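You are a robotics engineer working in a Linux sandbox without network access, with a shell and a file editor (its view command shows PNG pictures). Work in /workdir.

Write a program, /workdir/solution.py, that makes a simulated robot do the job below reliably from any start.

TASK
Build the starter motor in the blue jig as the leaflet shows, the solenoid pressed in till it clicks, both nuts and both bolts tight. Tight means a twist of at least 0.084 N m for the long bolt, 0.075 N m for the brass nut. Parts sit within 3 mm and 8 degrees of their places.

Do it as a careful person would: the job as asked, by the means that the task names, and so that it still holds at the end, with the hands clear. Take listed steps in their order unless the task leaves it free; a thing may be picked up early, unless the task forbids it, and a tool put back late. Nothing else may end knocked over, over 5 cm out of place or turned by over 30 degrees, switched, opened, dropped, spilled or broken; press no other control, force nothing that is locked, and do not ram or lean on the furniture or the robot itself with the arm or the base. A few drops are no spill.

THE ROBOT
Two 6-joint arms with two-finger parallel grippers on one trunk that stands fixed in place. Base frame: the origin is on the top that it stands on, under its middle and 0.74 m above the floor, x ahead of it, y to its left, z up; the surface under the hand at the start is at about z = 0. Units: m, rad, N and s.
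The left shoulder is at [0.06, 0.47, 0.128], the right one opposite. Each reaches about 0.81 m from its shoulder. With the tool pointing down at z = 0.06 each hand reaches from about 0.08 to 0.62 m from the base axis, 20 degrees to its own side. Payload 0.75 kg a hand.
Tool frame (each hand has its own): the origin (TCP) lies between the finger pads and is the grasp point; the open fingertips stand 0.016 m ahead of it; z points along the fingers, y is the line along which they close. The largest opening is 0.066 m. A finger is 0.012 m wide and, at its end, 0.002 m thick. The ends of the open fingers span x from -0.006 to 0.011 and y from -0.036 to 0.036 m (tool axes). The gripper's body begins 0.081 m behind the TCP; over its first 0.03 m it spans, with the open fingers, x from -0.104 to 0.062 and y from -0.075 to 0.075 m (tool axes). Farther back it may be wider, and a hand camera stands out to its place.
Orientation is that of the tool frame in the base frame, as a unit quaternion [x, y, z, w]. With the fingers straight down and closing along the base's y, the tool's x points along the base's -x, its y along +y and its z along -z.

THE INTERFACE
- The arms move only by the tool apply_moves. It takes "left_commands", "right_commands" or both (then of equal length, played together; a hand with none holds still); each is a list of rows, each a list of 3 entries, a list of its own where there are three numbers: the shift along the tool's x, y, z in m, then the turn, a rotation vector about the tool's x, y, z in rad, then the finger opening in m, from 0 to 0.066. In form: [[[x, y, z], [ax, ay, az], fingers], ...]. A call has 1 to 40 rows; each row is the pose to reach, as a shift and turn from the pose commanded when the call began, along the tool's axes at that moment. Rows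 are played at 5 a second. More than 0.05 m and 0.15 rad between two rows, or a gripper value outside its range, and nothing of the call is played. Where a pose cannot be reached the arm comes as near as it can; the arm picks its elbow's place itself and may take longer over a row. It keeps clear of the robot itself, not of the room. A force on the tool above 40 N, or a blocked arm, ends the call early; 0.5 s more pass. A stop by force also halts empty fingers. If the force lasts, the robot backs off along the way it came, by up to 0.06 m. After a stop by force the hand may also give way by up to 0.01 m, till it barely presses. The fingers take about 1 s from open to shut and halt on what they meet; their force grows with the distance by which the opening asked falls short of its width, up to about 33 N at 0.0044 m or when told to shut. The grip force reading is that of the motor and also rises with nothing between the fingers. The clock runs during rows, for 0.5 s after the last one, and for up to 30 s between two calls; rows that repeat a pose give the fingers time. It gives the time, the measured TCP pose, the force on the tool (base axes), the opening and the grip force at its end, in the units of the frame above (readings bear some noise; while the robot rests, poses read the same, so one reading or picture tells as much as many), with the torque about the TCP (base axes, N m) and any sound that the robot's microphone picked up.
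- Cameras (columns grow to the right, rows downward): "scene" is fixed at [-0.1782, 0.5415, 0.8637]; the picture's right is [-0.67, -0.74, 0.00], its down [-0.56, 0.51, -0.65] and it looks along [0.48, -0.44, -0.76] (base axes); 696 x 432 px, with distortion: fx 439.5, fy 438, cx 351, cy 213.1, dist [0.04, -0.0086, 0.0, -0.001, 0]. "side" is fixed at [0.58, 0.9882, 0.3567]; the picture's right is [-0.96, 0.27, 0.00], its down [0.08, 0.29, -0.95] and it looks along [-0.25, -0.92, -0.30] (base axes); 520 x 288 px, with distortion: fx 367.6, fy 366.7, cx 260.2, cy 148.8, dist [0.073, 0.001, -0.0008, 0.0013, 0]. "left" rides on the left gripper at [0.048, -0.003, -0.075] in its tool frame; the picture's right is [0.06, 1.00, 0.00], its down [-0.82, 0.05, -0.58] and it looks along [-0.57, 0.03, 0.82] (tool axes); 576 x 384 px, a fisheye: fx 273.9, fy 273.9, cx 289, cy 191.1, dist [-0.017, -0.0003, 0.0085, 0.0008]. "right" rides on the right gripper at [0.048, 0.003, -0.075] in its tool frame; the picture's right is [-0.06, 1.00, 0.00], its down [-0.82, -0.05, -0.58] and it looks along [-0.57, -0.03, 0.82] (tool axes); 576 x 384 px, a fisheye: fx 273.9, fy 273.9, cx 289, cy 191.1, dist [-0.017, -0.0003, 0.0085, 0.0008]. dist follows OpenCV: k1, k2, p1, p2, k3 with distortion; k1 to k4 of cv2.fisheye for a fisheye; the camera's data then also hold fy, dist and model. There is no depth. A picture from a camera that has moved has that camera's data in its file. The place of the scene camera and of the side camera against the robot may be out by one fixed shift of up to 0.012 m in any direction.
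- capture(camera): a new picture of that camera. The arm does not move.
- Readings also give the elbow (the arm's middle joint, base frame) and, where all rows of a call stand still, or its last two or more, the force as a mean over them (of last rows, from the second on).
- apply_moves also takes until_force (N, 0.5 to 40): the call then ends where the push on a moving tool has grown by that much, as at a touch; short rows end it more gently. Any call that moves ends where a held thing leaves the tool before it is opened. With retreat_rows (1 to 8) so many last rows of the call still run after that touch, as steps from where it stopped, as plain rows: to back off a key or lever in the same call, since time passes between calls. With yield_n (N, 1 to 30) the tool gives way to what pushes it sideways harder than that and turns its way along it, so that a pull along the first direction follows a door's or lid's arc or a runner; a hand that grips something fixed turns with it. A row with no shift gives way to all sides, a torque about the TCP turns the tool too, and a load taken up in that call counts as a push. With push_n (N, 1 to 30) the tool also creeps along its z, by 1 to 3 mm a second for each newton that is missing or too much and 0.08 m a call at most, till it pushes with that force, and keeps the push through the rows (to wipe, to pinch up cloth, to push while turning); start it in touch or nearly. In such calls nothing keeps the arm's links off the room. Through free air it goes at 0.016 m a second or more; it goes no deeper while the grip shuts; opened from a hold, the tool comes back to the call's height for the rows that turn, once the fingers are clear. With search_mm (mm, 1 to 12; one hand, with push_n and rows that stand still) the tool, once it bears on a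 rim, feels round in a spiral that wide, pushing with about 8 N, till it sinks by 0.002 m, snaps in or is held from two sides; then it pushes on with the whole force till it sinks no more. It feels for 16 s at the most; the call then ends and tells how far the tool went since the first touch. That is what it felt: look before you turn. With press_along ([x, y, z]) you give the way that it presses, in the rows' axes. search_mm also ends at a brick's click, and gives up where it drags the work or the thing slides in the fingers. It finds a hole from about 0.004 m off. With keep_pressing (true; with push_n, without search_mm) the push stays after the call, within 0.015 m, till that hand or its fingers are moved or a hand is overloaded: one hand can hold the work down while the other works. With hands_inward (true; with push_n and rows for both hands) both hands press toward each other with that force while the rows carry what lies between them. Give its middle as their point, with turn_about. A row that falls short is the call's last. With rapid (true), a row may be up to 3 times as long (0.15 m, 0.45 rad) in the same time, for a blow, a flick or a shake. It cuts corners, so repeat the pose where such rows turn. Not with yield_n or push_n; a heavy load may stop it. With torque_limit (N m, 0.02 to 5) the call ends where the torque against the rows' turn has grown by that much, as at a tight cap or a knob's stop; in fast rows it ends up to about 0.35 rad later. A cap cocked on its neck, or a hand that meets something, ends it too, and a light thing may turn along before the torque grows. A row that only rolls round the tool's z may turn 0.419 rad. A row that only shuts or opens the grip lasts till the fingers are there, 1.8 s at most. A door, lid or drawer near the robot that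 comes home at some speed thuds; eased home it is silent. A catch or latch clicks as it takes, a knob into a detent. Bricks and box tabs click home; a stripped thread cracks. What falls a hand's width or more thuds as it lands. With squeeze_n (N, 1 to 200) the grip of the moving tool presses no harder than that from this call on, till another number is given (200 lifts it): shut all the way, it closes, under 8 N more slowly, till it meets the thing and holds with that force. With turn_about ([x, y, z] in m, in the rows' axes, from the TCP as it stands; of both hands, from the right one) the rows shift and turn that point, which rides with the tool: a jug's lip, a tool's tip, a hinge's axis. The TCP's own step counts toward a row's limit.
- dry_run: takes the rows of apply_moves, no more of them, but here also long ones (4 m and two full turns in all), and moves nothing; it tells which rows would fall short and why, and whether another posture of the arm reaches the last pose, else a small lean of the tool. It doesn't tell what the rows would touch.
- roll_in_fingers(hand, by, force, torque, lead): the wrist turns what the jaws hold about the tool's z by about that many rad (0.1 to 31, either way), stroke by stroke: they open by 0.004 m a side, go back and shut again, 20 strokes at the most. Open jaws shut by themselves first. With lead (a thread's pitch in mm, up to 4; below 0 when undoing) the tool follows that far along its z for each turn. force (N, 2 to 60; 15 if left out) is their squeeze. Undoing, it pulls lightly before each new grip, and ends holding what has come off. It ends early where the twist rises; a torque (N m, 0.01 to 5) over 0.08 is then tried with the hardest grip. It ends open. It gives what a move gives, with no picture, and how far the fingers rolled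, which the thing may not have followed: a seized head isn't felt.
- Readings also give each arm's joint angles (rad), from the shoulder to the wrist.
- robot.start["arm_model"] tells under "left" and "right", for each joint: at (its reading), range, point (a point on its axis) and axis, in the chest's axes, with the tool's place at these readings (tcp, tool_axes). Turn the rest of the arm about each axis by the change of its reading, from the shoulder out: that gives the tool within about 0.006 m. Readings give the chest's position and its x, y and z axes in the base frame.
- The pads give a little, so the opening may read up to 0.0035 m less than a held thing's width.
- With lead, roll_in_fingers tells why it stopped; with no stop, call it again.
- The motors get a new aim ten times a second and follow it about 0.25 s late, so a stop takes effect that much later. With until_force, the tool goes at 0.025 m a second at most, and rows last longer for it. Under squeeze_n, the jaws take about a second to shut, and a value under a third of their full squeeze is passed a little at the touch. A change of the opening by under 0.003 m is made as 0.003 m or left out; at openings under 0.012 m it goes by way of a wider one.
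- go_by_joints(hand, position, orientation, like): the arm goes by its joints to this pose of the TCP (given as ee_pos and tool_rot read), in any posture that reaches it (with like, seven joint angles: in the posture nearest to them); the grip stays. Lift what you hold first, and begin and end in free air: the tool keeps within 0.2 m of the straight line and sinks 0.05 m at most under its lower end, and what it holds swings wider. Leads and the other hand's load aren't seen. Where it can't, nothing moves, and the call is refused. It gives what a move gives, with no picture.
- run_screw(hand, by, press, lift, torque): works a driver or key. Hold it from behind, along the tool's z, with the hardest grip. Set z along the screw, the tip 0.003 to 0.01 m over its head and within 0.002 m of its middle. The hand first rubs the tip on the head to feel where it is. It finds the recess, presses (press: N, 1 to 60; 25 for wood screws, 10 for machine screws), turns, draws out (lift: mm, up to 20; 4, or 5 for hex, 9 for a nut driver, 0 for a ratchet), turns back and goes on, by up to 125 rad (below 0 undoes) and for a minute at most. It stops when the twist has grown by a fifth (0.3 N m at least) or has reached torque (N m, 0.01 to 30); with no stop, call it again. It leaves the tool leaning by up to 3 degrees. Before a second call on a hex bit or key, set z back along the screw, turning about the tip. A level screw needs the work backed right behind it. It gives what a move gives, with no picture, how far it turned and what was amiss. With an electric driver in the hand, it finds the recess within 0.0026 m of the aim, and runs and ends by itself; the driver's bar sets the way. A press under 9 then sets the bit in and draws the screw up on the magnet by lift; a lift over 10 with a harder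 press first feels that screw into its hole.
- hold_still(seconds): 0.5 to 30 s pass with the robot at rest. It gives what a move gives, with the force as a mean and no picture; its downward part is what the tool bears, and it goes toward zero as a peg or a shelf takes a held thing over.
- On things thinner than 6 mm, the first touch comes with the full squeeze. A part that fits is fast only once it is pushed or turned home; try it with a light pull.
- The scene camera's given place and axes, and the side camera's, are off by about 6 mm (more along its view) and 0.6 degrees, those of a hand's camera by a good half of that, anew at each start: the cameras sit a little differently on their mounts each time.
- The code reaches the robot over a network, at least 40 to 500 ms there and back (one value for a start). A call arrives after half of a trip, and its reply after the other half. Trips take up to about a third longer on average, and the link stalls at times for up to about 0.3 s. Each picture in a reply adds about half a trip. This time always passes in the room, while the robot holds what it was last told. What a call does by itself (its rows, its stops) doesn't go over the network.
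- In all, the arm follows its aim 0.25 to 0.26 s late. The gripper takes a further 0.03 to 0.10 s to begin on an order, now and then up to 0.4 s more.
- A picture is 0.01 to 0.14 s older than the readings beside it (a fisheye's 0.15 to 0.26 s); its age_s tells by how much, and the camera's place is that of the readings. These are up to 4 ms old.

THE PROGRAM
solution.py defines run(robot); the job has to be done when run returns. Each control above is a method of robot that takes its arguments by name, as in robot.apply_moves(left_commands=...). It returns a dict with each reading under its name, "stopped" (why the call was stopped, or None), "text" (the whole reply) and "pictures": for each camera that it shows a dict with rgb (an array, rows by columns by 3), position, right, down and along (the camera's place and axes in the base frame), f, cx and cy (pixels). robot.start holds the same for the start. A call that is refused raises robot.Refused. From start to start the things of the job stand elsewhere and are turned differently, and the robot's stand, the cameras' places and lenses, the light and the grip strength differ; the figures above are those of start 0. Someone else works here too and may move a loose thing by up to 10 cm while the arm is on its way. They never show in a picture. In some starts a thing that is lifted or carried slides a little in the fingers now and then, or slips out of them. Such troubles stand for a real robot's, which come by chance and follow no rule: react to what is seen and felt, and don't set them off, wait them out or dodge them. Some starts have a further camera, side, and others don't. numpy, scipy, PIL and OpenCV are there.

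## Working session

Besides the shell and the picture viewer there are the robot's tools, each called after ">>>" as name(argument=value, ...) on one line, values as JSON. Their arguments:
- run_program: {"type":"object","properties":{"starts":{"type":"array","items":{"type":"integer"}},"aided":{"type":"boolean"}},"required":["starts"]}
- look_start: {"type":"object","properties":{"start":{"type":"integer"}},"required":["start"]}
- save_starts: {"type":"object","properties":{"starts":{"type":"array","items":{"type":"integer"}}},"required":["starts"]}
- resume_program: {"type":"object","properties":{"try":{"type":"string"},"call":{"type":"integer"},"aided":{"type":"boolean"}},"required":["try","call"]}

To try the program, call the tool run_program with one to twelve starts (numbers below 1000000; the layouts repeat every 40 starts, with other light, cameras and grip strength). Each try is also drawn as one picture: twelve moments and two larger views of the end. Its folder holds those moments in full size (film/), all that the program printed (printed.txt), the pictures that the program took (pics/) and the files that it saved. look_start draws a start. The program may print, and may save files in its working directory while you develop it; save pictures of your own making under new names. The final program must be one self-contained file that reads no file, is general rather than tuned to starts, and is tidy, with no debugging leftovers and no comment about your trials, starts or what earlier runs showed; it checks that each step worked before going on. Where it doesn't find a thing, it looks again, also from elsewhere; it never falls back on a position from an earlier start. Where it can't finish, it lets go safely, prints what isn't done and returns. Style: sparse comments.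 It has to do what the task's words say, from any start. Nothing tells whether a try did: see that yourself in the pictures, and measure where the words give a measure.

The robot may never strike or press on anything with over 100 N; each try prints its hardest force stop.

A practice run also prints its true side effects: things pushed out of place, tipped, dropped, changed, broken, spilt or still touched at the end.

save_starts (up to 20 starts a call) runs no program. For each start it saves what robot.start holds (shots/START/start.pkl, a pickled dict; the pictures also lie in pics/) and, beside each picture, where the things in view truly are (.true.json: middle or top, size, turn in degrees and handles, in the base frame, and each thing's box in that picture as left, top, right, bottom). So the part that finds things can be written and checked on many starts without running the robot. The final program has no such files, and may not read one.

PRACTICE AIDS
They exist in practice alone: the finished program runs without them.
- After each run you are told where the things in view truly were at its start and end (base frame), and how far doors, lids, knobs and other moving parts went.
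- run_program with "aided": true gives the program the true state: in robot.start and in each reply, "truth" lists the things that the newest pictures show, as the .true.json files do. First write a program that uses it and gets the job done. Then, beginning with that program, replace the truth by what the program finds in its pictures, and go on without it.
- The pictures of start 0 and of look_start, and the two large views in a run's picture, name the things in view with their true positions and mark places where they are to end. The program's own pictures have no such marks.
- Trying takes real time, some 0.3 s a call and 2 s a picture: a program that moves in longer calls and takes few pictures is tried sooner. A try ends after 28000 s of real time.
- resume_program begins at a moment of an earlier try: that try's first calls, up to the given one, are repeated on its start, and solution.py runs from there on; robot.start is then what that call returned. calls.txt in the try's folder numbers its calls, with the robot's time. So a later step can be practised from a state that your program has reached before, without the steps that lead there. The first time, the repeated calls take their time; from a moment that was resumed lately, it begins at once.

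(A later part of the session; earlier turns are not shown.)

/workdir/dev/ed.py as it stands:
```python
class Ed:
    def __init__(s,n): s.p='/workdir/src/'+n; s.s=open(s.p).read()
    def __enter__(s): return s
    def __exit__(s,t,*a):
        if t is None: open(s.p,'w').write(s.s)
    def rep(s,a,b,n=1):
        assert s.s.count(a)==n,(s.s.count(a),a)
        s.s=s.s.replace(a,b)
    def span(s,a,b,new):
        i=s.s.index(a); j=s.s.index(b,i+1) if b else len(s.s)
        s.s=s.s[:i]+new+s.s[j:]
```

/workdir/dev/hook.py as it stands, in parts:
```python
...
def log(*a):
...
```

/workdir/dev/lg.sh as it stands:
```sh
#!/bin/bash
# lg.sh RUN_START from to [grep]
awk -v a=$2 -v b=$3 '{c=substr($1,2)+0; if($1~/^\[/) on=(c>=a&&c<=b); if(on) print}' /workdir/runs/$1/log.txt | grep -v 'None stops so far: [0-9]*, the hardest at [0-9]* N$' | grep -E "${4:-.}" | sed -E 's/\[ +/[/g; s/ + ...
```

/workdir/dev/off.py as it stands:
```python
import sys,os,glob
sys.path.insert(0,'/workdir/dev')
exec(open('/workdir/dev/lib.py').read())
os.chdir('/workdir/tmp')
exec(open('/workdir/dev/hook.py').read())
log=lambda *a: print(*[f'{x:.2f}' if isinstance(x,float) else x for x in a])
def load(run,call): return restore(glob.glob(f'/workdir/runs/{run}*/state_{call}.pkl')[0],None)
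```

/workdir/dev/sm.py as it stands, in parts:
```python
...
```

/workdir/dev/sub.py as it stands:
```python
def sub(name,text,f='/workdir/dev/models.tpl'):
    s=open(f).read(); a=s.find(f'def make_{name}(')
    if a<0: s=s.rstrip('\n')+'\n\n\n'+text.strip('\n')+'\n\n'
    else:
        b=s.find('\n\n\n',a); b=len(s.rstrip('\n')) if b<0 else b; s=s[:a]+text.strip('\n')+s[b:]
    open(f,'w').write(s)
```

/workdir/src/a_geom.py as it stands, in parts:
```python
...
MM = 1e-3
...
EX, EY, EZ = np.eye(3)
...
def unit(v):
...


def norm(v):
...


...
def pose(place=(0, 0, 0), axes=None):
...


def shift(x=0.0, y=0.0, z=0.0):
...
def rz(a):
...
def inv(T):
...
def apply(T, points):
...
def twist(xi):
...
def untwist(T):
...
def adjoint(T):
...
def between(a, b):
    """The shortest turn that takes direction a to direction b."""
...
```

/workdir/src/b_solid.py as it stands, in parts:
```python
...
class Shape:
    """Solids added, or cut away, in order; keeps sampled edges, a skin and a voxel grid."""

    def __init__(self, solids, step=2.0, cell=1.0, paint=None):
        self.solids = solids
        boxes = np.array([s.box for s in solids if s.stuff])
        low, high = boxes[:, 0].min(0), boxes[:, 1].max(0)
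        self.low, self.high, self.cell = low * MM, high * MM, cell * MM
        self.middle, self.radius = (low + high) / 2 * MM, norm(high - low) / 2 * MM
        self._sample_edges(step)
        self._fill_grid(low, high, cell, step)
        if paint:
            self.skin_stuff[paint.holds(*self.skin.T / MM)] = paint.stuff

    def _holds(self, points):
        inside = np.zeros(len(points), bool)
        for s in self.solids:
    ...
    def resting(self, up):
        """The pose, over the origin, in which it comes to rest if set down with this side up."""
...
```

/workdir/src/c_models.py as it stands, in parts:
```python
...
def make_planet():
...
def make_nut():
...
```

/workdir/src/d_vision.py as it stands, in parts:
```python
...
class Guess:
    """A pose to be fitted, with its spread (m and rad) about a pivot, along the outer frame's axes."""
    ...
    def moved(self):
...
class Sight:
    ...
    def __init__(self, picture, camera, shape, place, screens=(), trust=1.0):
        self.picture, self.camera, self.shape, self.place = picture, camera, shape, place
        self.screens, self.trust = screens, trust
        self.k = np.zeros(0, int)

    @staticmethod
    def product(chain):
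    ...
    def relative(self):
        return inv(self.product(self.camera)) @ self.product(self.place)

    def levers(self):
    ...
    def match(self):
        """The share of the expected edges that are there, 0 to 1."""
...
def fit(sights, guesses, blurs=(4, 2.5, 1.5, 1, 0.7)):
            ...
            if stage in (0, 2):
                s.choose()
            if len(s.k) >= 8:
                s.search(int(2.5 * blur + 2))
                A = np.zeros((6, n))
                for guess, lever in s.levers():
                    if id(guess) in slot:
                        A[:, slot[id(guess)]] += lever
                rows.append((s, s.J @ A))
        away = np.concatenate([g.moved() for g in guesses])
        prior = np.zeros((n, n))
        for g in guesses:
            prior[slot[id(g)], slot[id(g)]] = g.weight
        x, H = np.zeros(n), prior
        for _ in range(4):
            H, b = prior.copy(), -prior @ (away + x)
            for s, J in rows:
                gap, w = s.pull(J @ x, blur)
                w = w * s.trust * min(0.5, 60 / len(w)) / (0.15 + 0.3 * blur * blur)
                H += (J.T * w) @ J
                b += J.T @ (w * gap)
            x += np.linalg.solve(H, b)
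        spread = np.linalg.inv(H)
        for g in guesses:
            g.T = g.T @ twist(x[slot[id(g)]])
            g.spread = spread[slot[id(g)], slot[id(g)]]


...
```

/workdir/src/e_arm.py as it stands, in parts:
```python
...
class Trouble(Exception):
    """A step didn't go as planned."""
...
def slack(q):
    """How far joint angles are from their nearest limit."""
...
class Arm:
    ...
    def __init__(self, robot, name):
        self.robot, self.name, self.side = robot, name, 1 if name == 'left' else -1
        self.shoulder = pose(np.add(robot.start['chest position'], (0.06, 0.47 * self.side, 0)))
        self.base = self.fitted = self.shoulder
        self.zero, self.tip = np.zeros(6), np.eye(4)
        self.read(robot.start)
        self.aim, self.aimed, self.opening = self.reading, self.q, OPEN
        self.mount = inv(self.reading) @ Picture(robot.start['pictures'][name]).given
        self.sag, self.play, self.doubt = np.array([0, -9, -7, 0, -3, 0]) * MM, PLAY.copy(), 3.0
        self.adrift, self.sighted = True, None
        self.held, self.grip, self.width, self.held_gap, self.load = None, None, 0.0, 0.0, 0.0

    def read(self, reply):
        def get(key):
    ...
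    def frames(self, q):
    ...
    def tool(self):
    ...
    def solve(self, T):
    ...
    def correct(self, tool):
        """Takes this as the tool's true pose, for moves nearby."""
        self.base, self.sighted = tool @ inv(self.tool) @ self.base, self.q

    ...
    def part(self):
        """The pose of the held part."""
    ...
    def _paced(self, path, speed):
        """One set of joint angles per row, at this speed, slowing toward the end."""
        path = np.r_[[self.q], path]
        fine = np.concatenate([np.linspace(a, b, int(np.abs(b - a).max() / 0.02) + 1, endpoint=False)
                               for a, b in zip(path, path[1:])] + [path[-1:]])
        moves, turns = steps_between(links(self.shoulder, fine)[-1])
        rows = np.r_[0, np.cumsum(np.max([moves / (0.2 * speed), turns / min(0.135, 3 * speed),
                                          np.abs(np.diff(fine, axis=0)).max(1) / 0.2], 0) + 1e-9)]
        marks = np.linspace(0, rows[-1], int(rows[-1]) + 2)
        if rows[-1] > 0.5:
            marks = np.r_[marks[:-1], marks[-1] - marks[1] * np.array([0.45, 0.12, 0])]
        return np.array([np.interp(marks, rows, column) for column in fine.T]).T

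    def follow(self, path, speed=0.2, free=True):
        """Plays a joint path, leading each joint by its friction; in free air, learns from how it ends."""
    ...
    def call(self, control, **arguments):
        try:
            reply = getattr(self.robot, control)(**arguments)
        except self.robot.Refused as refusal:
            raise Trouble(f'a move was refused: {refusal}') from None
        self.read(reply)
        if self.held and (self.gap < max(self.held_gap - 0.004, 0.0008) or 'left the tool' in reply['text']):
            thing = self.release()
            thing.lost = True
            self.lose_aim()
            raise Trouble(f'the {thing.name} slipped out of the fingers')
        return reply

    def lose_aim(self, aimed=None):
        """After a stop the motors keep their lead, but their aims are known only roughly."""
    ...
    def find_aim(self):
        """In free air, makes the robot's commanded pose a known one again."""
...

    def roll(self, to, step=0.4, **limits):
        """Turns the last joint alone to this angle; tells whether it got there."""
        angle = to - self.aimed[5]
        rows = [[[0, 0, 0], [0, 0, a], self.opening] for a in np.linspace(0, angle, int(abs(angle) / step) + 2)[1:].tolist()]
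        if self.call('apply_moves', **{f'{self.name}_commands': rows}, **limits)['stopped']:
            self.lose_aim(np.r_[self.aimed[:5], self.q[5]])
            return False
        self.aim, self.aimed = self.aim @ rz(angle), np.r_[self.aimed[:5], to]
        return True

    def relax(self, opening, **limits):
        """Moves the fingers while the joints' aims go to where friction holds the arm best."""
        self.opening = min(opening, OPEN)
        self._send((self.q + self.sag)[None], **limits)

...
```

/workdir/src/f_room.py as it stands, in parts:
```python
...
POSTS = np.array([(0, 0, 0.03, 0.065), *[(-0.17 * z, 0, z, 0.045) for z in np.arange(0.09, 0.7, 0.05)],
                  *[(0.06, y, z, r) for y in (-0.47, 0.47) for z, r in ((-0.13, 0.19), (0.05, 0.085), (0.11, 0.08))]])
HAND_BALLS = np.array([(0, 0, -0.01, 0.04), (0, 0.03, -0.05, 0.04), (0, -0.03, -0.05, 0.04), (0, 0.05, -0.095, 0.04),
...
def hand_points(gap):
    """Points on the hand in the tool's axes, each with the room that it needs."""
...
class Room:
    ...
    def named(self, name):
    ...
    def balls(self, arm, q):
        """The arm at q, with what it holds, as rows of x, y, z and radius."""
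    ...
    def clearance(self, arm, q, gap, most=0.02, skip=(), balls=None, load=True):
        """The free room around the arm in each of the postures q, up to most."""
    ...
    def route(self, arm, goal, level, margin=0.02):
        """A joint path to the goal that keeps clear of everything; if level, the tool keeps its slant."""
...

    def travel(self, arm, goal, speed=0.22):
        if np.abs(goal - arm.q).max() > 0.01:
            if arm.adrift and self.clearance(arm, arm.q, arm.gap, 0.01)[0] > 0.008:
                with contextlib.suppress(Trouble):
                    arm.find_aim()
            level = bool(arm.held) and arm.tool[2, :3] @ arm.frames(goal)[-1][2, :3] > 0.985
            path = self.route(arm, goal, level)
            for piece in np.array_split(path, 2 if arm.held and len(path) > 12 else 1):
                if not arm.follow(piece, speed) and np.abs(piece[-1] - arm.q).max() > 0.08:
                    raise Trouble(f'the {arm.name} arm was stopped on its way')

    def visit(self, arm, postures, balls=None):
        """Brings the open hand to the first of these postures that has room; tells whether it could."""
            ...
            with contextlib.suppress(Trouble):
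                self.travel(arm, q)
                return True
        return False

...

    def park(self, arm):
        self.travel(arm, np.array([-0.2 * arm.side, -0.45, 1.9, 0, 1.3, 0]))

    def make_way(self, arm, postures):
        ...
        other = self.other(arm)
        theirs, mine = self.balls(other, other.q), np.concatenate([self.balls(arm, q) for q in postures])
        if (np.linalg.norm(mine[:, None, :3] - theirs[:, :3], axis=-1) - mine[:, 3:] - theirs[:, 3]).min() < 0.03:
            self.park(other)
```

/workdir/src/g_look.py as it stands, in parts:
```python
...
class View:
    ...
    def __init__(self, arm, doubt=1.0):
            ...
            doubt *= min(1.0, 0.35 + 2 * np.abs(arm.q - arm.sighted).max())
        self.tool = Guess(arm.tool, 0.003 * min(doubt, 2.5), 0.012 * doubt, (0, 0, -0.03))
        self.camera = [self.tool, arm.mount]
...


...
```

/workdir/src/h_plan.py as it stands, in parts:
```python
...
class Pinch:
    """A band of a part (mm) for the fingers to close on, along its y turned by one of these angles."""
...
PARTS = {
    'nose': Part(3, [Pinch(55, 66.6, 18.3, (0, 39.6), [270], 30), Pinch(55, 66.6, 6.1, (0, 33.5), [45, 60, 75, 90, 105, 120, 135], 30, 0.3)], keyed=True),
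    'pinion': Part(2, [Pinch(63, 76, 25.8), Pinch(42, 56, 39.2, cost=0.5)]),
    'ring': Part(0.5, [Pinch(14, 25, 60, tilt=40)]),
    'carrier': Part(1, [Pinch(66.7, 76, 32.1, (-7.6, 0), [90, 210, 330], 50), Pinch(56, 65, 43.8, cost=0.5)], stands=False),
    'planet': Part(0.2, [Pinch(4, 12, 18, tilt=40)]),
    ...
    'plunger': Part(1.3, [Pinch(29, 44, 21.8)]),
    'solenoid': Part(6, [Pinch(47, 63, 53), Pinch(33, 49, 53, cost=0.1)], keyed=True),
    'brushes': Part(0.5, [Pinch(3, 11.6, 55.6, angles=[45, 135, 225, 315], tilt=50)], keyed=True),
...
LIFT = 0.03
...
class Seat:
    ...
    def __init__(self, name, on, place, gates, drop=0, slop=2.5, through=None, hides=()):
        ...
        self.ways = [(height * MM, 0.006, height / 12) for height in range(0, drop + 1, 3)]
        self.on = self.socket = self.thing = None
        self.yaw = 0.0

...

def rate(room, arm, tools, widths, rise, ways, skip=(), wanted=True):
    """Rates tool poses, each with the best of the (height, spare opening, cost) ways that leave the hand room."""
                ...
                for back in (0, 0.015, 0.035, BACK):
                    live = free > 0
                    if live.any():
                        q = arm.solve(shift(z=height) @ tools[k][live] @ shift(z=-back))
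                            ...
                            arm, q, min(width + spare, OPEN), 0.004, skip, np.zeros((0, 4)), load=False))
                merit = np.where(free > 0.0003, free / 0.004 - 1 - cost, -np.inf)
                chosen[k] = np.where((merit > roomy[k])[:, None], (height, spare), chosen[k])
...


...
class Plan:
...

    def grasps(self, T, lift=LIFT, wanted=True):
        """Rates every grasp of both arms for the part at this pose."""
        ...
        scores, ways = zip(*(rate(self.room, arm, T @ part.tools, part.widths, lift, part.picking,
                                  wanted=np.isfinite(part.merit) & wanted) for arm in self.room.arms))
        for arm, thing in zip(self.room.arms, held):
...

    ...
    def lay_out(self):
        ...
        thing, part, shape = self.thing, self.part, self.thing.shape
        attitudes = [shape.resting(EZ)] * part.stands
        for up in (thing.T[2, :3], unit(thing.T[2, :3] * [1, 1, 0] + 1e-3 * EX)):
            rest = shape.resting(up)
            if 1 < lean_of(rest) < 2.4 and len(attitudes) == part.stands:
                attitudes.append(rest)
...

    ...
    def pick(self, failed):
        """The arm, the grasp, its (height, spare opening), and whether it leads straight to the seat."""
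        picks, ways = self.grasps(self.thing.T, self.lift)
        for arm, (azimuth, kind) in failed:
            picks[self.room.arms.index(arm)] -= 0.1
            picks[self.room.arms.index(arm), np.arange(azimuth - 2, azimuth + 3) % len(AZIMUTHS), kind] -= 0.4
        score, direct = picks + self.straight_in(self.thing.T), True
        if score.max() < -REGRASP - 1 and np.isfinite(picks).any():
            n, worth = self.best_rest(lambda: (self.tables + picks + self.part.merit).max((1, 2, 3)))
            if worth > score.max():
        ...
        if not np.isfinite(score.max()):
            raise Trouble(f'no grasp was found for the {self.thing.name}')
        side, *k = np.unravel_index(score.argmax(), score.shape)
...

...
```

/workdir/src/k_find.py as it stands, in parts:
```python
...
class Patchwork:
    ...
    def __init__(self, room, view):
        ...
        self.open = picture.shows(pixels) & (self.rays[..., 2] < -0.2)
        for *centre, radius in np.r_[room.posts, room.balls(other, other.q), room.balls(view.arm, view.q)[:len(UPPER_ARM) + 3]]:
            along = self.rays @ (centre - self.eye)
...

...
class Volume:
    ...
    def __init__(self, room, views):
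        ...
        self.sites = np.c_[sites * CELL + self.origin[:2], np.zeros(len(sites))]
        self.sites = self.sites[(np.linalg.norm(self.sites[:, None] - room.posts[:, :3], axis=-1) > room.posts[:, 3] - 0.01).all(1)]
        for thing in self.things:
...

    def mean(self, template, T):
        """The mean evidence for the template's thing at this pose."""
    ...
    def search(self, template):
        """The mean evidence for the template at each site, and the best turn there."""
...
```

```bash
cd /workdir; python3 - <<'E'
import re,glob,numpy as np,collections
d=collections.defaultdict(list)
for f in glob.glob('runs/052*/log.txt'):
    prev=None
    for l in open(f):
        m=re.match(r'\[(\d+) \d+s\] locate (\w+) .* tool \[(.*?)\] ([\d.]+)',l)
        if m:
            c=int(m[1]); first=not(prev and c-prev<7); prev=c
            if first and float(m[4])>0.4: d[m[2]].append(list(map(float,re.findall(r'-?\d+\.?\d*',m[3])))[:3])
for k,v in d.items(): v=np.array(v); print(k,len(v),v.mean(0).round(1),v.std(0).round(1))
E
ls runs/052_start45 | grep -v state_; python3 dev/sm.py 052 700
```

```text
nose 9 [ 0.  -0.1 -0.6] [0.1 0.2 0.5]
pinion 8 [0.  0.1 0.4] [0.4 0.2 0.7]
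ring 9 [-0.1 -0.1  0.3] [0.3 0.4 0.5]
carrier 13 [ 0.3 -0.3 -0.4] [0.3 1.  1.1]
planet 34 [-0.7 -0.   0.7] [1.1 0.6 2.5]
bearing 20 [-0.2  0.5  0.5] [0.4 1.2 0.8]
armature 7 [-0.   0.2 -0.1] [0.4 0.2 0.9]
barrel 7 [0.  0.2 1. ] [1.  0.5 0.8]
plunger 6 [-0.1  0.   0.3] [0.1 0.1 0.9]
solenoid 8 [0.  0.2 0.3] [0.2 1.1 0.5]
brushes 6 [ 0.2 -0.   0.6] [0.2 0.2 0.7]
nut 19 [-0.2 -0.1 -0.1] [1.9 1.1 4.6]
cover 6 [-0.1 -0.   0.2] [0.7 0.2 1.2]
bolt 11 [ 0.2  0.1 -0.3] [0.4 0.3 0.8]
calls.txt
film
film.png
log.txt
met.txt
ov
pics
printed.txt
solution.py
== 052_start40 4269s real 6308 wait 5904 cpu 294
 p:nose@91 p:pini@132 p:ring@178 p:carr@215 p:plan@290 [303 fingers missed planet] p:plan@346 p:plan@390 [403 fingers missed planet] [428 no grasp was found for planet] FAILED p:bear@428 p:arma@459 p:barr@498 p:plun@626 p:sole@664 c:sole@736 p:brus@756 p:nut@819 t:nut@857 [1025 left arm can't reach along tha] FAILED p:nut@1417 [1420 nut is turned otherwise than i] [1528 nut slipped out of fingers] t:nut@1537 [1775 right arm can't reach along th] [1930 nut is turned otherwise than i] [1943 fingers missed nut] [1947 nut is turned otherwise than i] [1966 nut slipped out of fingers] [1981 nut isn't where it was] [2050 fingers missed nut] [2054 nut is turned otherwise than i] [2162 I nut slipped 
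== 052_start42 996s rss 434 760 real 1218 wait 988 cpu 125
 p:nose@90 p:pini@136 p:ring@210 p:carr@241 p:plan@294 p:plan@337 p:plan@385 p:bear@431 [432 no free way for left arm] p:arma@472 p:barr@510 p:plun@580 p:sole@623 [643 I right arm was stopped on its] [650 right arm was stopped on its w] c:sole@743 p:brus@760 [768 no free way for left arm] [784 I no free way for left arm] [820 no free way for left arm] FAILED
== 052_start45 3121s real 4618 wait 4257 cpu 269
 p:nose@89 p:pini@127 p:ring@177 p:carr@210 p:plan@257 [271 fingers missed planet] [274 planet isn't where it was] p:plan@322 p:plan@357 p:bear@419 p:arma@459 [462 left arm can't reach along tha] p:barr@509 p:plun@599 p:sole@634 c:sole@691 p:brus@709 p:nut@755 t:nut@794 p:nut@899 [903 nut is turned otherwise than i] t:nut@945 p:cove@1025 p:bolt@1074 p:bolt@1143 s:bolt@1263 t:bolt@1341 [1602 bolt is turned otherwise than ] [1609 bolt isn't where it was] [1638 no grasp was found for bolt] [1638 bolt couldn't be put in its pl] FAILED t:bolt@1752 [1896 right arm can't reach along th] [1944 bolt isn't where it was] [2136 no grasp was found for bolt] [2139 bolt isn't where it was] [2199 bolt could
== 052_start47 878s rss 431 583 real 984 wait 766 cpu 107
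 p:nose@92 p:pini@144 p:ring@208 p:carr@243 p:plan@292 p:plan@333 p:plan@374 p:bear@411 p:arma@447 p:barr@499 p:plun@548 p:sole@583 [703 I solenoid doesn't go in] [707 no place was found to set sole] FAILED
== 052_start50 3013s real 4828 wait 4431 cpu 308
 p:nose@145 p:pini@182 p:ring@234 [241 ring isn't where it was] p:carr@289 [305 fingers missed carrier] [308 carrier isn't where it was] [358 fingers missed carrier] [377 carrier isn't where it was] p:plan@450 p:plan@502 p:plan@543 [593 no grasp was found for planet] FAILED p:bear@593 p:arma@632 p:barr@673 p:plun@740 p:sole@777 c:sole@840 p:brus@858 p:nut@903 [907 nut is turned otherwise than i] t:nut@945 p:nut@1039 [1043 nut is turned otherwise than i] t:nut@1082 p:cove@1162 [1183 I cover slipped out of fingers] [1183 cover slipped out of fingers] p:bolt@1256 p:bolt@1359 s:bolt@1430 t:bolt@1498 t:bolt@1700 [2081 right arm can't reach along th] FAILED e:2158@2158
== 052_start51 1464s rss 482 1031 real 2013 wait 1731 cpu 176
 p:nose@90 p:pini@132 p:ring@211 p:carr@245 p:plan@300 p:plan@340 p:plan@371 [455 I planet slipped out of finger] [455 planet slipped out of fingers] [606 I no free way for left arm] [656 I right arm can't reach along ] [729 planet isn't where it was] [754 planet is turned otherwise tha] [757 planet isn't where it was] [797 fingers missed planet] [801 planet isn't where it was] [820 no grasp was found for planet] FAILED p:bear@820 [876 I bearing slipped out of finge] [876 bearing slipped out of fingers] FAILED p:arma@1031 [1215 I armature doesn't go in] [1386 no place was found to set arma] FAILED
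== 052_start54 2450s real 3016 wait 2673 cpu 237
 p:nose@92 p:pini@132 p:ring@188 p:carr@223 p:plan@269 p:plan@312 p:plan@352 [402 no grasp was found for planet] FAILED p:bear@402 p:arma@436 p:barr@481 p:plun@542 p:sole@576 c:sole@624 p:brus@640 p:nut@691 [729 nut is turned otherwise than i] [739 fingers missed nut] [755 nut is turned otherwise than i] [769 fingers missed nut] [773 nut is turned otherwise than i] [791 fingers missed nut] [794 nut is turned otherwise than i] [808 fingers missed nut] FAILED p:nut@819 [822 nut is turned otherwise than i] [837 fingers missed nut] [840 nut is turned otherwise than i] [870 fingers missed nut] [873 nut is turned otherwise than i] FAILED p:cove@876 p:bolt@938 p:bolt@1005 s:bolt@1055 t:bolt@1114 t:
== 052_start63 743s rss 472 501 real 798 wait 574 cpu 120
 p:nose@92 [108 nose slipped out of fingers] p:pini@155 p:ring@203 p:carr@239 [254 fingers missed carrier] p:plan@305 [318 fingers missed planet] p:plan@353 p:plan@425 [469 I left arm can't reach along t] [501 no grasp was found for planet] FAILED p:bear@501 [644 I bearing doesn't go in] [1197 I left arm can't reach along t] [1313 I bearing doesn't go in] [1584 bearing slipped out of fingers] [1733 I bearing doesn't go in] [2618 bearing slipped out of fingers] [2766 I bearing doesn't go in] FAILED
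```

```bash
cd /workdir; W=150 dev/lg.sh 052_start40 390 428 'plan|locate|at grasp|gap|TROUBLE' | head -20; W=150 dev/lg.sh 052_start63 239 275 'plan|locate|at grasp|gap|TROUBLE' | head -12; grep -i -h "short" runs/052*/calls.txt | head -3 | cut -c1-300; sed -n '423,425p' runs/052_start40/calls.txt | cut -c1-300; cat dev/lib.py | head -30
```

```text
[390 634s] inspect planet [-0.9 1.5 -0.1 0.5 1.2 -0.2] 0.61 0
[390 634s] TRUTH [('planet carrier', [0.324, 0.071, 0.08], -109.0, 0), ('planet gear', [0.339, 0.066, 0.113], 87.0, 0), ('planet gear', [0.313, 0.061,
[390 634s] CHECKPOINT place planet rss 426 390 real 616 wait 441 cpu 74
[390 634s] plan left [np.int64(20), np.int64(8)] True -3.78 -0.80 [0. 7.]
[393 647s] locate planet [1.2 -2.6 0.3] [0.5 0.7 -4.1] tool [-1.4 0.1 3.1 -0.1 -0.4 -0.1] 0.63
[396 650s] locate planet [0.1 -0.5 0.4] [0.6 -0.3 1.3] tool [-0.2 0.1 0.9 0. -0. 0. ] 0.51
[398 654s] at grasp [0.4 -0. -0.3 -0.2 -0.3 -0.2] [3.3 -2.4 -3.3]
[401 658s] gap 0.00 18.00 23.00 [1.9 0.1 -0.7 -0.2 -0.2 -0. ]
[403 662s] TROUBLE the fingers missed the planet
[403 662s] plan left [np.int64(20), np.int64(7)] True -3.45 -0.60 [0. 12.]
[406 672s] locate planet [-2.4 4.1 0.5] [1.3 0.5 1.1] tool [-3.9 0.1 2.8 0. -0.9 0. ] 0.62
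[409 676s] locate planet [-0.1 0.2 -0.1] [0.7 0.5 0.2] tool [-0.1 0. -0.3 -0. -0.1 -0. ] 0.54
[412 680s] at grasp [-0.3 -0.1 -0.4 0. -0.1 0.2] [0.4 -0.1 -3.9]
[415 684s] gap 0.00 18.00 25.10 [-0.1 0.8 -1.3 -0.3 -0.2 0. ]
[417 688s] TROUBLE the fingers missed the planet
[417 688s] plan left [np.int64(23), np.int64(4)] False -1.25 -0.00 [0. 20.]
[420 699s] locate planet [-3.7 7.4 0.4] [-0.6 -0.3 -10.5] tool [-2.4 -2.1 3.7 0. -0.1 -0.1] 0.55
[422 701s] locate planet [-0.2 0.2 0. ] [-0.9 -1.2 0.1] tool [-0.5 -0.1 0.1 -0. 0.3 0. ] 0.50
[423 703s] at grasp [-0.6 -0.7 -28. -0.4 2.2 0.2] [0.1 0.4 3.3]
[426 707s] gap 0.00 18.00 25.30 [0.2 -0.1 -26.9 -0.2 2.5 0.5]
[243 393s] plan left [np.int64(22), np.int64(7)] True -2.76 -0.40 [0. 12.]
[246 408s] locate carrier [-0.5 -1.9 -0. ] [1.3 0.5 -1.1] tool [-0.1 0.2 -0.7 0. -0.5 0.2] 0.64
[248 410s] locate carrier [-0. -0.1 0.1] [0.3 0.7 0.5] tool [0.1 0.1 0. -0. -0. 0.1] 0.63
[249 412s] at grasp [0.6 -0. -12.3 0. -0.2 0.6] [0.6 1.5 3. ]
[252 415s] gap 0.00 32.10 25.10 [0.1 -0.4 -11.1 0.2 -0.2 0.2]
[254 418s] TROUBLE the fingers missed the carrier
[254 418s] plan left [np.int64(22), np.int64(13)] True -2.89 -0.60 [0. 20.]
[258 437s] locate carrier [2.6 0.5 -0.2] [-1.4 2.3 -0.8] tool [0.7 1. -0.9 0.6 -0.2 0.5] 0.52
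[260 439s] locate carrier [0. 0.1 0.2] [-0.3 1.2 -0.1] tool [-0.3 -0.2 0.5 0.1 -0. 0.1] 0.56
[264 444s] at grasp [0. 0.1 -0.5 0.1 0.2 0.2] [-2.1 1.6 11.5]
[267 447s] gap 31.50 32.10 30.10 [-0.4 -0.2 0.7 0. 0.2 -0.3]
423 702.8 s apply_moves
424 704.0 s apply_moves
425 705.6 s apply_moves
import glob,pickle,json,time,sys,os
for _f in sorted(glob.glob('/workdir/src/[a-y]_*.py')): exec(compile(open(_f).read(),_f,'exec'))
np.set_printoptions(precision=2,suppress=True,linewidth=170)
from util import save,tile,start,truth,loadpic
def crop(pic,M,shape,n=300,half=None,marks=(),gamma=0.75,centre=None):
    c=apply(M,shape.middle if centre is None else centre); half=half or shape.radius*1.0
    d=unit(c); up=M[:3,2]
    if abs(d@up)>0.97: up=np.array([0,1.,0])
    r=unit(np.cross(d,up)); dn=np.cross(d,r); f=half/norm(c)
    u,v=np.meshgrid(np.linspace(-f,f,n),np.linspace(-f,f,n))
    uv=pic.pixels(d+u[...,None]*r+v[...,None]*dn).astype('f4')
    im=(255*(cv2.remap(pic.rgb,uv,None,cv2.INTER_CUBIC)/255.)**gamma).astype(np.uint8)
    for P,col in marks:
        q=np.c_[P@r,P@dn]/(P@d)[:,None]; q=((q/f+1)/2*(n-1)).round().astype(int)
        q=q[((q>=0)&(q<n-1)).all(1)]; im[q[:,1],q[:,0]]=col; im[q[:,1],q[:,0]+1]=col
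    return im
def draw(s,n=300,**kw):
    M=s.relative(); k=outline(s.picture,s.shape,M,[(sh,inv(s.product(s.camera))@s.product(ch)) for sh,ch in s.screens],most=3000)
    return crop(s.picture,M,s.shape,n,marks=[(apply(M,s.shape.points[k]),(255,0,0))],**kw)
def label(im,t):
    cv2.putText(im,str(t),(2,12),0,0.42,(0,0,0),3); cv2.putText(im,str(t),(2,12),0,0.42,(255,255,0),1); return im
```

```bash
cd /workdir; cat > dev/u1.py <<'E'
exec(open('/workdir/dev/off.py').read())
np.set_printoptions(precision=0,suppress=True)
def near(job,arm,T,gap):
    q=arm.solve(T); f=arm.frames(q); pts,_=hand_points(gap); P=apply(inv(arm.base),apply(f[-1],pts))
    r=np.hypot(P[:,0],P[:,1]); out=[]
    for lo,hi in ((-.13,-.09),(-.09,-.05),(-.05,0),(0,.05),(.05,.15)):
        k=(P[:,2]>lo)&(P[:,2]<=hi); out.append(r[k].min()*1e3 if k.any() else -1)
    print('tcp',apply(inv(arm.base),T[:3,3])*1e3,'q',q*100,'rmin by z',np.array(out),'slack',round(float(slack(q)),2),'clear',job.room.clearance(arm,q,gap,0.05,job.room.things,np.zeros((0,4)))*1e3)
job=load('052_start40',428); arm=job.room.arms[0]
p=[t for t in job.room.named('planet') if not t.seated][0]
for k,dz in (((20,8),4),((20,7),3),((23,4),3),((23,4),31)):
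    near(job,arm,shift(z=dz*MM)@p.T@PARTS['planet'].tools[k],0.038)
job=load('052_start63',239); arm=job.room.arms[0]; p=job.room.named('carrier')[0]
for k,dz in (((22,7),0),((22,7),12),((22,13),0)):
    near(job,arm,p.T@PARTS['carrier'].tools[k]@shift(z=-dz*MM),0.044)
print(job.room.posts[-6:]*1e3)
E
python3 dev/u1.py; grep -h -i "short\|reach" runs/0[2-5]*/log.txt runs/0[0-3]*/printed.txt 2>/dev/null| grep -v TROUBLE | sed -E 's/^\[[0-9]+ [0-9]+s\] +//; s/[0-9.-]+/N/g' | cut -c1-260 | sort | uniq -c | sort -rn | head -8
```

```text
tcp [ 140.  -36. -101.] q [-75.   5. 251.  38. 124.  28.] rmin by z [116. 115. 119. 140. 191.] slack 0.39 clear [-6.]
tcp [ 139.  -35. -101.] q [-68.  -9. 258.  35. 113.  37.] rmin by z [114. 109. 110. 127. 165.] slack 0.32 clear [-6.]
tcp [ 138.  -27. -101.] q [-24. -48. 277.   5.  83.  23.] rmin by z [123. 109.  77. 105. 104.] slack 0.13 clear [-9.]
tcp [138. -27. -73.] q [-24. -57. 271.   5.  99.  24.] rmin by z [128. 120.  80.  76. 104.] slack 0.19 clear [-6.]
tcp [ 168.   -1. -102.] q [ 73.  19. 253. -64. 130. 254.] rmin by z [127. 123. 112. 159. 167.] slack 0.37 clear [3.]
tcp [168.   9. -95.] q [ 76.  17. 250. -61. 134. 252.] rmin by z [133. 126. 117. 126. 166.] slack 0.4 clear [10.]
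tcp [ 168.    0. -102.] q [ 65.   8. 254. -58. 121. -72.] rmin by z [131. 126. 112. 119. 204.] slack 0.36 clear [3.]
[[  40. -480. -130.  190.]
 [  40. -480.   50.   85.]
 [  40. -479.  110.   80.]
 [  38.  460. -130.  190.]
 [  38.  460.   50.   85.]
 [  38.  461.  110.   80.]]
      4 UNREACHABLE [N N N  ] None
      3 <run_path>NTrouble: the right arm can't reach along that line
      3     raise Trouble(f"the {selfNname} arm can't reach along that line")
      2 UNREACHABLE [ N N  N  ] None
      1 UNREACHABLE [N N N  ] [N  N  N N  N N]
      1 UNREACHABLE [N N N  ] [N   N  N N      N N    ]
      1 UNREACHABLE [N N N   ] [N  N  N N  N N]
      1 UNREACHABLE [N N  N  ] None
```

```bash
cd /workdir; for r in 45 50 54; do echo "== $r"; W=120 dev/lg.sh 052_start$r 780 2300 'tighten|driver|CHECK|stroke.*True' | sed -E 's/ rss.*//' | head -42; done
```

```text
== 45
[794 1116s] CHECKPOINT tighten nut
[794 1116s] driver 1 0.00 0.07
[894 1288s] tighten False -36.73 12.00 -0.04
[895 1289s] tighten False -33.98 12.00 -0.12
[895 1289s] stroke -66.28 -6.28 32.14 True 12.00 [-1.2 -2. 0.7] 1.44
[899 1293s] CHECKPOINT place nut
[945 1355s] CHECKPOINT tighten nut
[945 1355s] driver 1 0.00 0.07
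[1020 1498s] tighten False 128.92 12.00 -0.01
[1021 1499s] tighten False 131.72 12.00 -0.11
[1021 1499s] stroke -15.17 164.83 146.73 True 12.00 [-1.8 -2.8 -0.2] -0.53
[1025 1503s] CHECKPOINT place cover
[1074 1560s] CHECKPOINT place bolt
[1143 1654s] CHECKPOINT place bolt
[1263 1852s] CHECKPOINT snug bolt
[1263 1852s] driver 1 1.50 0.04
[1336 1979s] tighten False 77.29 9.80 0.02
[1337 1980s] tighten False 80.62 9.80 -0.03
[1337 1980s] stroke -158.91 141.09 239.21 True 9.80 [4. 8.4 10.4] -0.48
[1341 1984s] CHECKPOINT tighten bolt
[1341 1984s] driver 1 12.00 -0.15
[1407 2103s] tighten True -35.41 0.00 -0.01
[1408 2105s] tighten True -15.70 0.00 0.01
[1409 2108s] tighten True 3.90 0.00 -0.01
[1410 2110s] tighten True 23.32 0.00 0.03
[1411 2112s] tighten True 43.09 0.00 0.06
[1412 2115s] tighten True 62.62 0.00 0.07
[1413 2118s] tighten True 81.59 0.00 0.08
[1414 2121s] tighten True 100.73 0.00 0.14
[1415 2123s] tighten True 120.09 0.00 0.07
[1416 2126s] tighten True 139.52 0.00 0.10
[1417 2127s] tighten True 144.90 0.00 0.03
[1549 2293s] driver 1 10.50 -0.11
[1638 2416s] driver 1 1.50 0.05
[1686 2470s] driver 1 1.50 0.05
[1752 2536s] FAILED tighten bolt a bolt didn't run home
[1752 2536s] CHECKPOINT tighten bolt
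[1752 2536s] driver 1 0.00 0.07
[1840 2623s] driver 1 0.00 0.07
[1896 2673s] driver 1 0.00 0.07
[2199 3119s] driver 1 0.00 0.07
[2200 3121s] FAILED tighten bolt a bolt didn't run home
== 50
[840 1215s] CHECKPOINT click solenoid
[858 1248s] CHECKPOINT place brushes
[903 1302s] CHECKPOINT place nut
[945 1353s] CHECKPOINT tighten nut
[945 1353s] driver 1 0.00 0.07
[1034 1491s] tighten False 111.73 12.20 -0.05
[1035 1493s] tighten False 114.02 12.20 0.00
[1035 1493s] stroke -17.85 162.15 131.49 True 12.20 [-2. -0.1 -0.5] -1.12
[1039 1496s] CHECKPOINT place nut
[1082 1561s] CHECKPOINT tighten nut
[1082 1561s] driver 1 0.00 0.07
[1157 1701s] tighten False 8.08 12.20 0.02
[1158 1704s] tighten False 15.30 12.20 -0.02
[1158 1704s] stroke -15.06 164.94 30.19 True 12.20 [-0.8 -2.1 -0.4] -2.14
[1162 1707s] CHECKPOINT place cover
[1256 1858s] CHECKPOINT place bolt
[1359 1994s] CHECKPOINT place bolt
[1430 2111s] CHECKPOINT snug bolt
[1430 2111s] driver 1 0.00 0.06
[1498 2221s] CHECKPOINT tighten bolt
[1498 2221s] driver 1 10.50 -0.12
[1537 2283s] tighten True -46.18 0.00 0.06
[1538 2285s] tighten True -26.53 0.00 0.03
[1539 2288s] tighten True -6.82 0.00 0.03
[1540 2290s] tighten True 12.61 0.00 0.01
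[1541 2292s] tighten True 32.49 0.00 0.00
[1542 2295s] tighten True 51.91 0.00 0.07
[1543 2297s] tighten True 71.51 0.00 0.05
[1544 2300s] tighten True 90.99 0.00 -0.03
[1545 2302s] tighten True 110.52 0.00 0.03
[1546 2305s] tighten True 129.89 0.00 0.06
[1547 2306s] tighten True 142.61 0.00 0.04
[1590 2373s] tighten True -64.23 0.00 0.04
[1591 2375s] tighten True -44.69 0.00 0.05
[1592 2378s] tighten True -25.21 0.00 -0.01
[1593 2380s] tighten True -5.90 0.00 -0.01
[1594 2383s] tighten True 13.29 0.00 -0.03
[1595 2385s] tighten True 33.00 0.00 0.06
[1596 2388s] tighten True 52.31 0.00 -0.01
[1597 2390s] tighten True 71.91 0.00 0.02
[1598 2393s] tighten True 91.67 0.00 0.03
[1599 2395s] tighten True 111.33 0.00 -0.04
== 54
[819 1214s] CHECKPOINT place nut
[876 1312s] CHECKPOINT place cover
[938 1388s] CHECKPOINT place bolt
[1005 1479s] CHECKPOINT place bolt
[1055 1556s] CHECKPOINT snug bolt
[1055 1556s] driver 1 1.50 0.05
[1114 1663s] CHECKPOINT tighten bolt
[1114 1663s] driver 1 12.00 -0.13
[1183 1788s] tighten False 106.80 9.40 0.02
[1184 1789s] tighten False 108.29 9.40 -0.02
[1184 1789s] stroke -134.38 165.62 242.88 True 9.40 [5.6 7.8 9.6] 0.04
[1188 1794s] CHECKPOINT tighten bolt
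[1188 1794s] driver 1 0.00 0.07
[1205 1832s] tighten True 44.58 8.80 0.13
[1206 1834s] tighten True 63.03 9.20 0.16
[1207 1837s] tighten False 78.78 0.00 -0.05
[1208 1839s] tighten True 98.32 0.00 0.04
[1209 1842s] tighten True 118.09 0.00 0.02
[1210 1844s] tighten True 137.68 0.00 -0.01
[1211 1847s] tighten True 157.28 0.00 0.02
[1263 1910s] driver 1 0.00 0.05
[1519 2177s] driver 1 1.50 0.04
[1785 2450s] FAILED tighten bolt Non-positive determinant (left-handed or null coordinate frame) in rotation matrix 0: [
[1785 2450s] CHECKPOINT end 1785 real 3016 wait 2673 cpu 237
```

```bash
cd /workdir; python3 - <<'E'
exec(open('/workdir/dev/ed.py').read())
with Ed('b_solid.py') as e:
    e.rep('''    """Solids added, or cut away, in order; keeps sampled edges, a skin and a voxel grid."""

    def __init__(self, solids, step=2.0, cell=1.0, paint=None):
        self.solids = solids
''','''    """Solids added, or cut away, in order; keeps sampled edges, a skin and a voxel grid.

    The edges of a rough shape (one with teeth, say) may seem to lie that many mm off.
    """

    def __init__(self, solids, step=2.0, cell=1.0, paint=None, rough=0.0):
        self.solids, self.rough = solids, rough * MM
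''')
with Ed('d_vision.py') as e:
    e.rep("        self.k = np.zeros(0, int)\n","        self.k, self.aside = np.zeros(0, int), np.zeros(6)\n")
    e.rep('''        return inv(self.product(self.camera)) @ self.product(self.place)
''','''        return inv(self.product(self.camera)) @ self.product(self.place) @ twist(self.aside)

    def leeway(self):
        """The covariance of the twist by which a rough shape may seem to lie aside, most of all in depth."""
        shape = self.shape
        ray = shape.middle - inv(self.relative())[:3, 3]
        A = adjoint(pose(shape.middle, between(EZ, unit(ray))[:3, :3]))
        return A @ np.diag(shape.rough * np.r_[1, 1, np.array([2.5 * norm(ray), 2, 2, 2]) / shape.radius]) ** 2 @ A.T
''')
    e.span("                rows.append((s, s.J @ A))","        spread = np.linalg.inv(H)",'''                rows.append((s, A, s.leeway(), s.aside))
        away = np.concatenate([g.moved() for g in guesses])
        prior = np.zeros((n, n))
        for g in guesses:
            prior[slot[id(g)], slot[id(g)]] = g.weight
        x, H = np.zeros(n), prior
        for _ in range(4):
            H, b, shares = prior.copy(), -prior @ (away + x), []
            for s, A, leeway, before in rows:
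                gap, w = s.pull(s.J @ (A @ x + s.aside - before), blur)
                weighted = s.J.T * w * s.trust * min(0.5, 60 / len(w)) / (0.15 + 0.3 * blur * blur)
                stiff = weighted @ s.J
                soften = np.linalg.inv(np.eye(6) + stiff @ leeway)
                shares.append((soften @ (weighted @ gap + stiff @ s.aside), soften @ stiff @ A))
                k = np.flatnonzero(A.any(0))
                H[k] += A.T[k] @ shares[-1][1]
                b += A.T @ shares[-1][0]
            step = np.linalg.solve(H, b)
            x += step
            for (s, _, leeway, _), (pull, stiff) in zip(rows, shares):
                s.aside = leeway @ (pull - stiff @ step)
''')
with Ed('e_arm.py') as e:
    e.rep("        self.adrift, self.sighted = True, None\n","        self.adrift, self.sighted, self.pressing, self.popped = True, None, False, False\n")
    e.rep("self.base, self.sighted = tool @ inv(self.tool) @ self.base, self.q","self.base, self.sighted = twist(untwist(tool @ inv(self.tool) @ self.base)), self.q")
    e.rep("np.abs(np.diff(fine, axis=0)).max(1) / 0.2], 0)","np.abs(np.diff(fine, axis=0)).max(1) / min(0.2, 0.04 + 0.75 * speed)], 0)")
    e.rep('''        self.read(reply)
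        if self.held and''','''        self.read(reply)
        self.pressing = arguments.get('keep_pressing', False)
        self.popped |= 'pop' in reply['text']
        if self.held and''')
    e.span("    def roll(self","    def relax",'''    def roll(self, to, step, limit):
        """Turns the last joint alone to this angle; tells whether it got there before the torque grew by the limit."""
        angles = np.linspace(0, to - self.aimed[5], int(abs(to - self.aimed[5]) / step) + 2)[1:41].tolist()
        rows = [[[0, 0, 0], [0, 0, angle], self.opening] for angle in angles]
        stopped = self.call('apply_moves', **{f'{self.name}_commands': rows}, torque_limit=limit)['stopped']
        self.aim, self.aimed = self.aim @ rz(angles[-1]), self.aimed + angles[-1] * np.eye(6)[5]
        if stopped:
            self.lose_aim(np.r_[self.aimed[:5], self.q[5]])
            if 'torque' not in stopped:
                raise Trouble(f'the {self.name} wrist was stopped')
        return not stopped

''')
with Ed('f_room.py') as e:
    e.rep("((-0.13, 0.19),","((-0.13, 0.175),")
    e.span("    def travel(self","    def visit",'''    def travel(self, arm, goal, first=True):
        """Takes the arm to a posture, once more and slowly if it is stopped; if it comes first, the other one makes way."""
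        other, speed = self.other(arm), 0.22 / (1 + arm.load / 8)
        for near, pace in ((0.01, speed), (0.08, speed / 3), (0.08, None)):
            if np.abs(goal - arm.q).max() < near:
                return
            if not pace:
                raise Trouble(f'the {arm.name} arm was stopped on its way')
            if arm.adrift and self.clearance(arm, arm.q, arm.gap, 0.01)[0] > 0.008:
                with contextlib.suppress(Trouble):
                    arm.find_aim()
            level = bool(arm.held) and arm.tool[2, :3] @ arm.frames(goal)[-1][2, :3] > 0.985
            try:
                path = self.route(arm, goal, level)
            except Trouble:
                if not first or other.pressing:
                    raise
                self.park(other, False)
                path = self.route(arm, goal, level)
            if all(arm.follow(piece, pace) for piece in np.array_split(path, 2 if arm.held and len(path) > 12 else 1)):
                return

''')
    e.rep("                self.travel(arm, q)\n","                self.travel(arm, q, balls is None)\n")
    e.rep('''    def park(self, arm):
        self.travel(arm, np.array([-0.2 * arm.side, -0.45, 1.9, 0, 1.3, 0]))''','''    def park(self, arm, first=True):
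        self.travel(arm, np.array([-0.2 * arm.side, -0.45, 1.9, 0, 1.3, 0]), first)''')
    e.rep('''        if (np.linalg.norm(mine[:, None, :3] - theirs[:, :3], axis=-1) - mine[:, 3:] - theirs[:, 3]).min() < 0.03:
            self.park(other)''','''        apart = np.linalg.norm(mine[:, None, :3] - theirs[:, :3], axis=-1) - mine[:, 3:] - theirs[:, 3]
        if apart.min() < 0.03 and not other.pressing:
            self.park(other, False)''')
with Ed('k_find.py') as e:
    e.rep("np.r_[room.posts, room.balls(other","np.r_[room.posts * (1, 1, 1, 1.09), room.balls(other")
    e.rep("> room.posts[:, 3] - 0.01).all(1)","> room.posts[:, 3]).all(1)")
with Ed('g_look.py') as e:
    e.rep("Guess(arm.tool, 0.003 * min(doubt, 2.5),","Guess(arm.tool, min(0.0022 * doubt, 0.0075),")
with Ed('h_plan.py') as e:
    e.rep("Pinch(33, 49, 53, cost=0.1)","Pinch(38, 54, 53, cost=0.1)")
    e.rep("def rate(room, arm, tools, widths, rise, ways, skip=(), wanted=True):","def rate(room, arm, tools, widths, rise, ways, skip=(), wanted=True, least=0.0003):")
    e.rep("live = free > 0\n","live = free > least\n")
    e.rep("np.where(free > 0.0003,","np.where(free > least,")
    e.rep("    def grasps(self, T, lift=LIFT, wanted=True):","    def grasps(self, T, lift=LIFT, wanted=True, least=0.0003):")
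    e.rep("wanted=np.isfinite(part.merit) & wanted) for","wanted=np.isfinite(part.merit) & wanted, least=least) for")
    e.span("        attitudes = [shape.resting(EZ)] * part.stands","            rest = shape.resting(up)",'''        attitudes = [shape.resting(EZ)] * part.stands
        up = next((-arm.grip[2, :3] for arm in self.room.arms if arm.held is thing), thing.T[2, :3])
        for up in (up, unit(up * [1, 1, 0] + 1e-3 * EX)):
''')
    e.span("        picks, ways = self.grasps(self.thing.T, self.lift)","        score, direct = picks + self.straight_in",'''        picks, ways = self.grasps(self.thing.T, self.lift)
        if not np.isfinite(picks).any():
            picks, ways = self.grasps(self.thing.T, self.lift, least=-0.002)
        turns = self.part.tools[..., :3, :3]
        for arm, k in failed:
            picks[self.room.arms.index(arm)] -= 0.1 + 0.7 * np.exp(4 * ((turns * turns[k]).sum((-1, -2)) - 3))
''')
    e.rep('''            raise Trouble(f'no grasp was found''','''            self.thing.lost = True
            raise Trouble(f'no grasp was found''')
    e.rep("        self.on = self.socket = self.thing = None\n","        self.on = self.socket = self.thing = self.screwing = None\n")
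s=open('dev/models.tpl').read()
import re
print(re.search(r'def make_planet.*?\n\n',s,re.S)[0], re.search(r'def make_nut.*?\n\n',s,re.S)[0])
E
```

```text
def make_planet():
    return Shape([tube(DARK, «9.88», 0, 12), Turned(COPPER, [(«l0=2.41», 0), («l1=5.02», 0), («l1», 12.4), («l0», 12.4)]),
                  tube(CUT, «l0», 0, 13)], 1, 0.5)

 def make_nut():
    return Shape([Turned(BRASS, [(0, 0), («u2=8.43», 0), («u2», «0.23»), (6, «2.48»), (0, 2.6)]), hexagon(BRASS, «12.52», 1, «u1=9.05»), tube(CUT, «4.12», 0, «u1»)], 0.8, 0.4)
```

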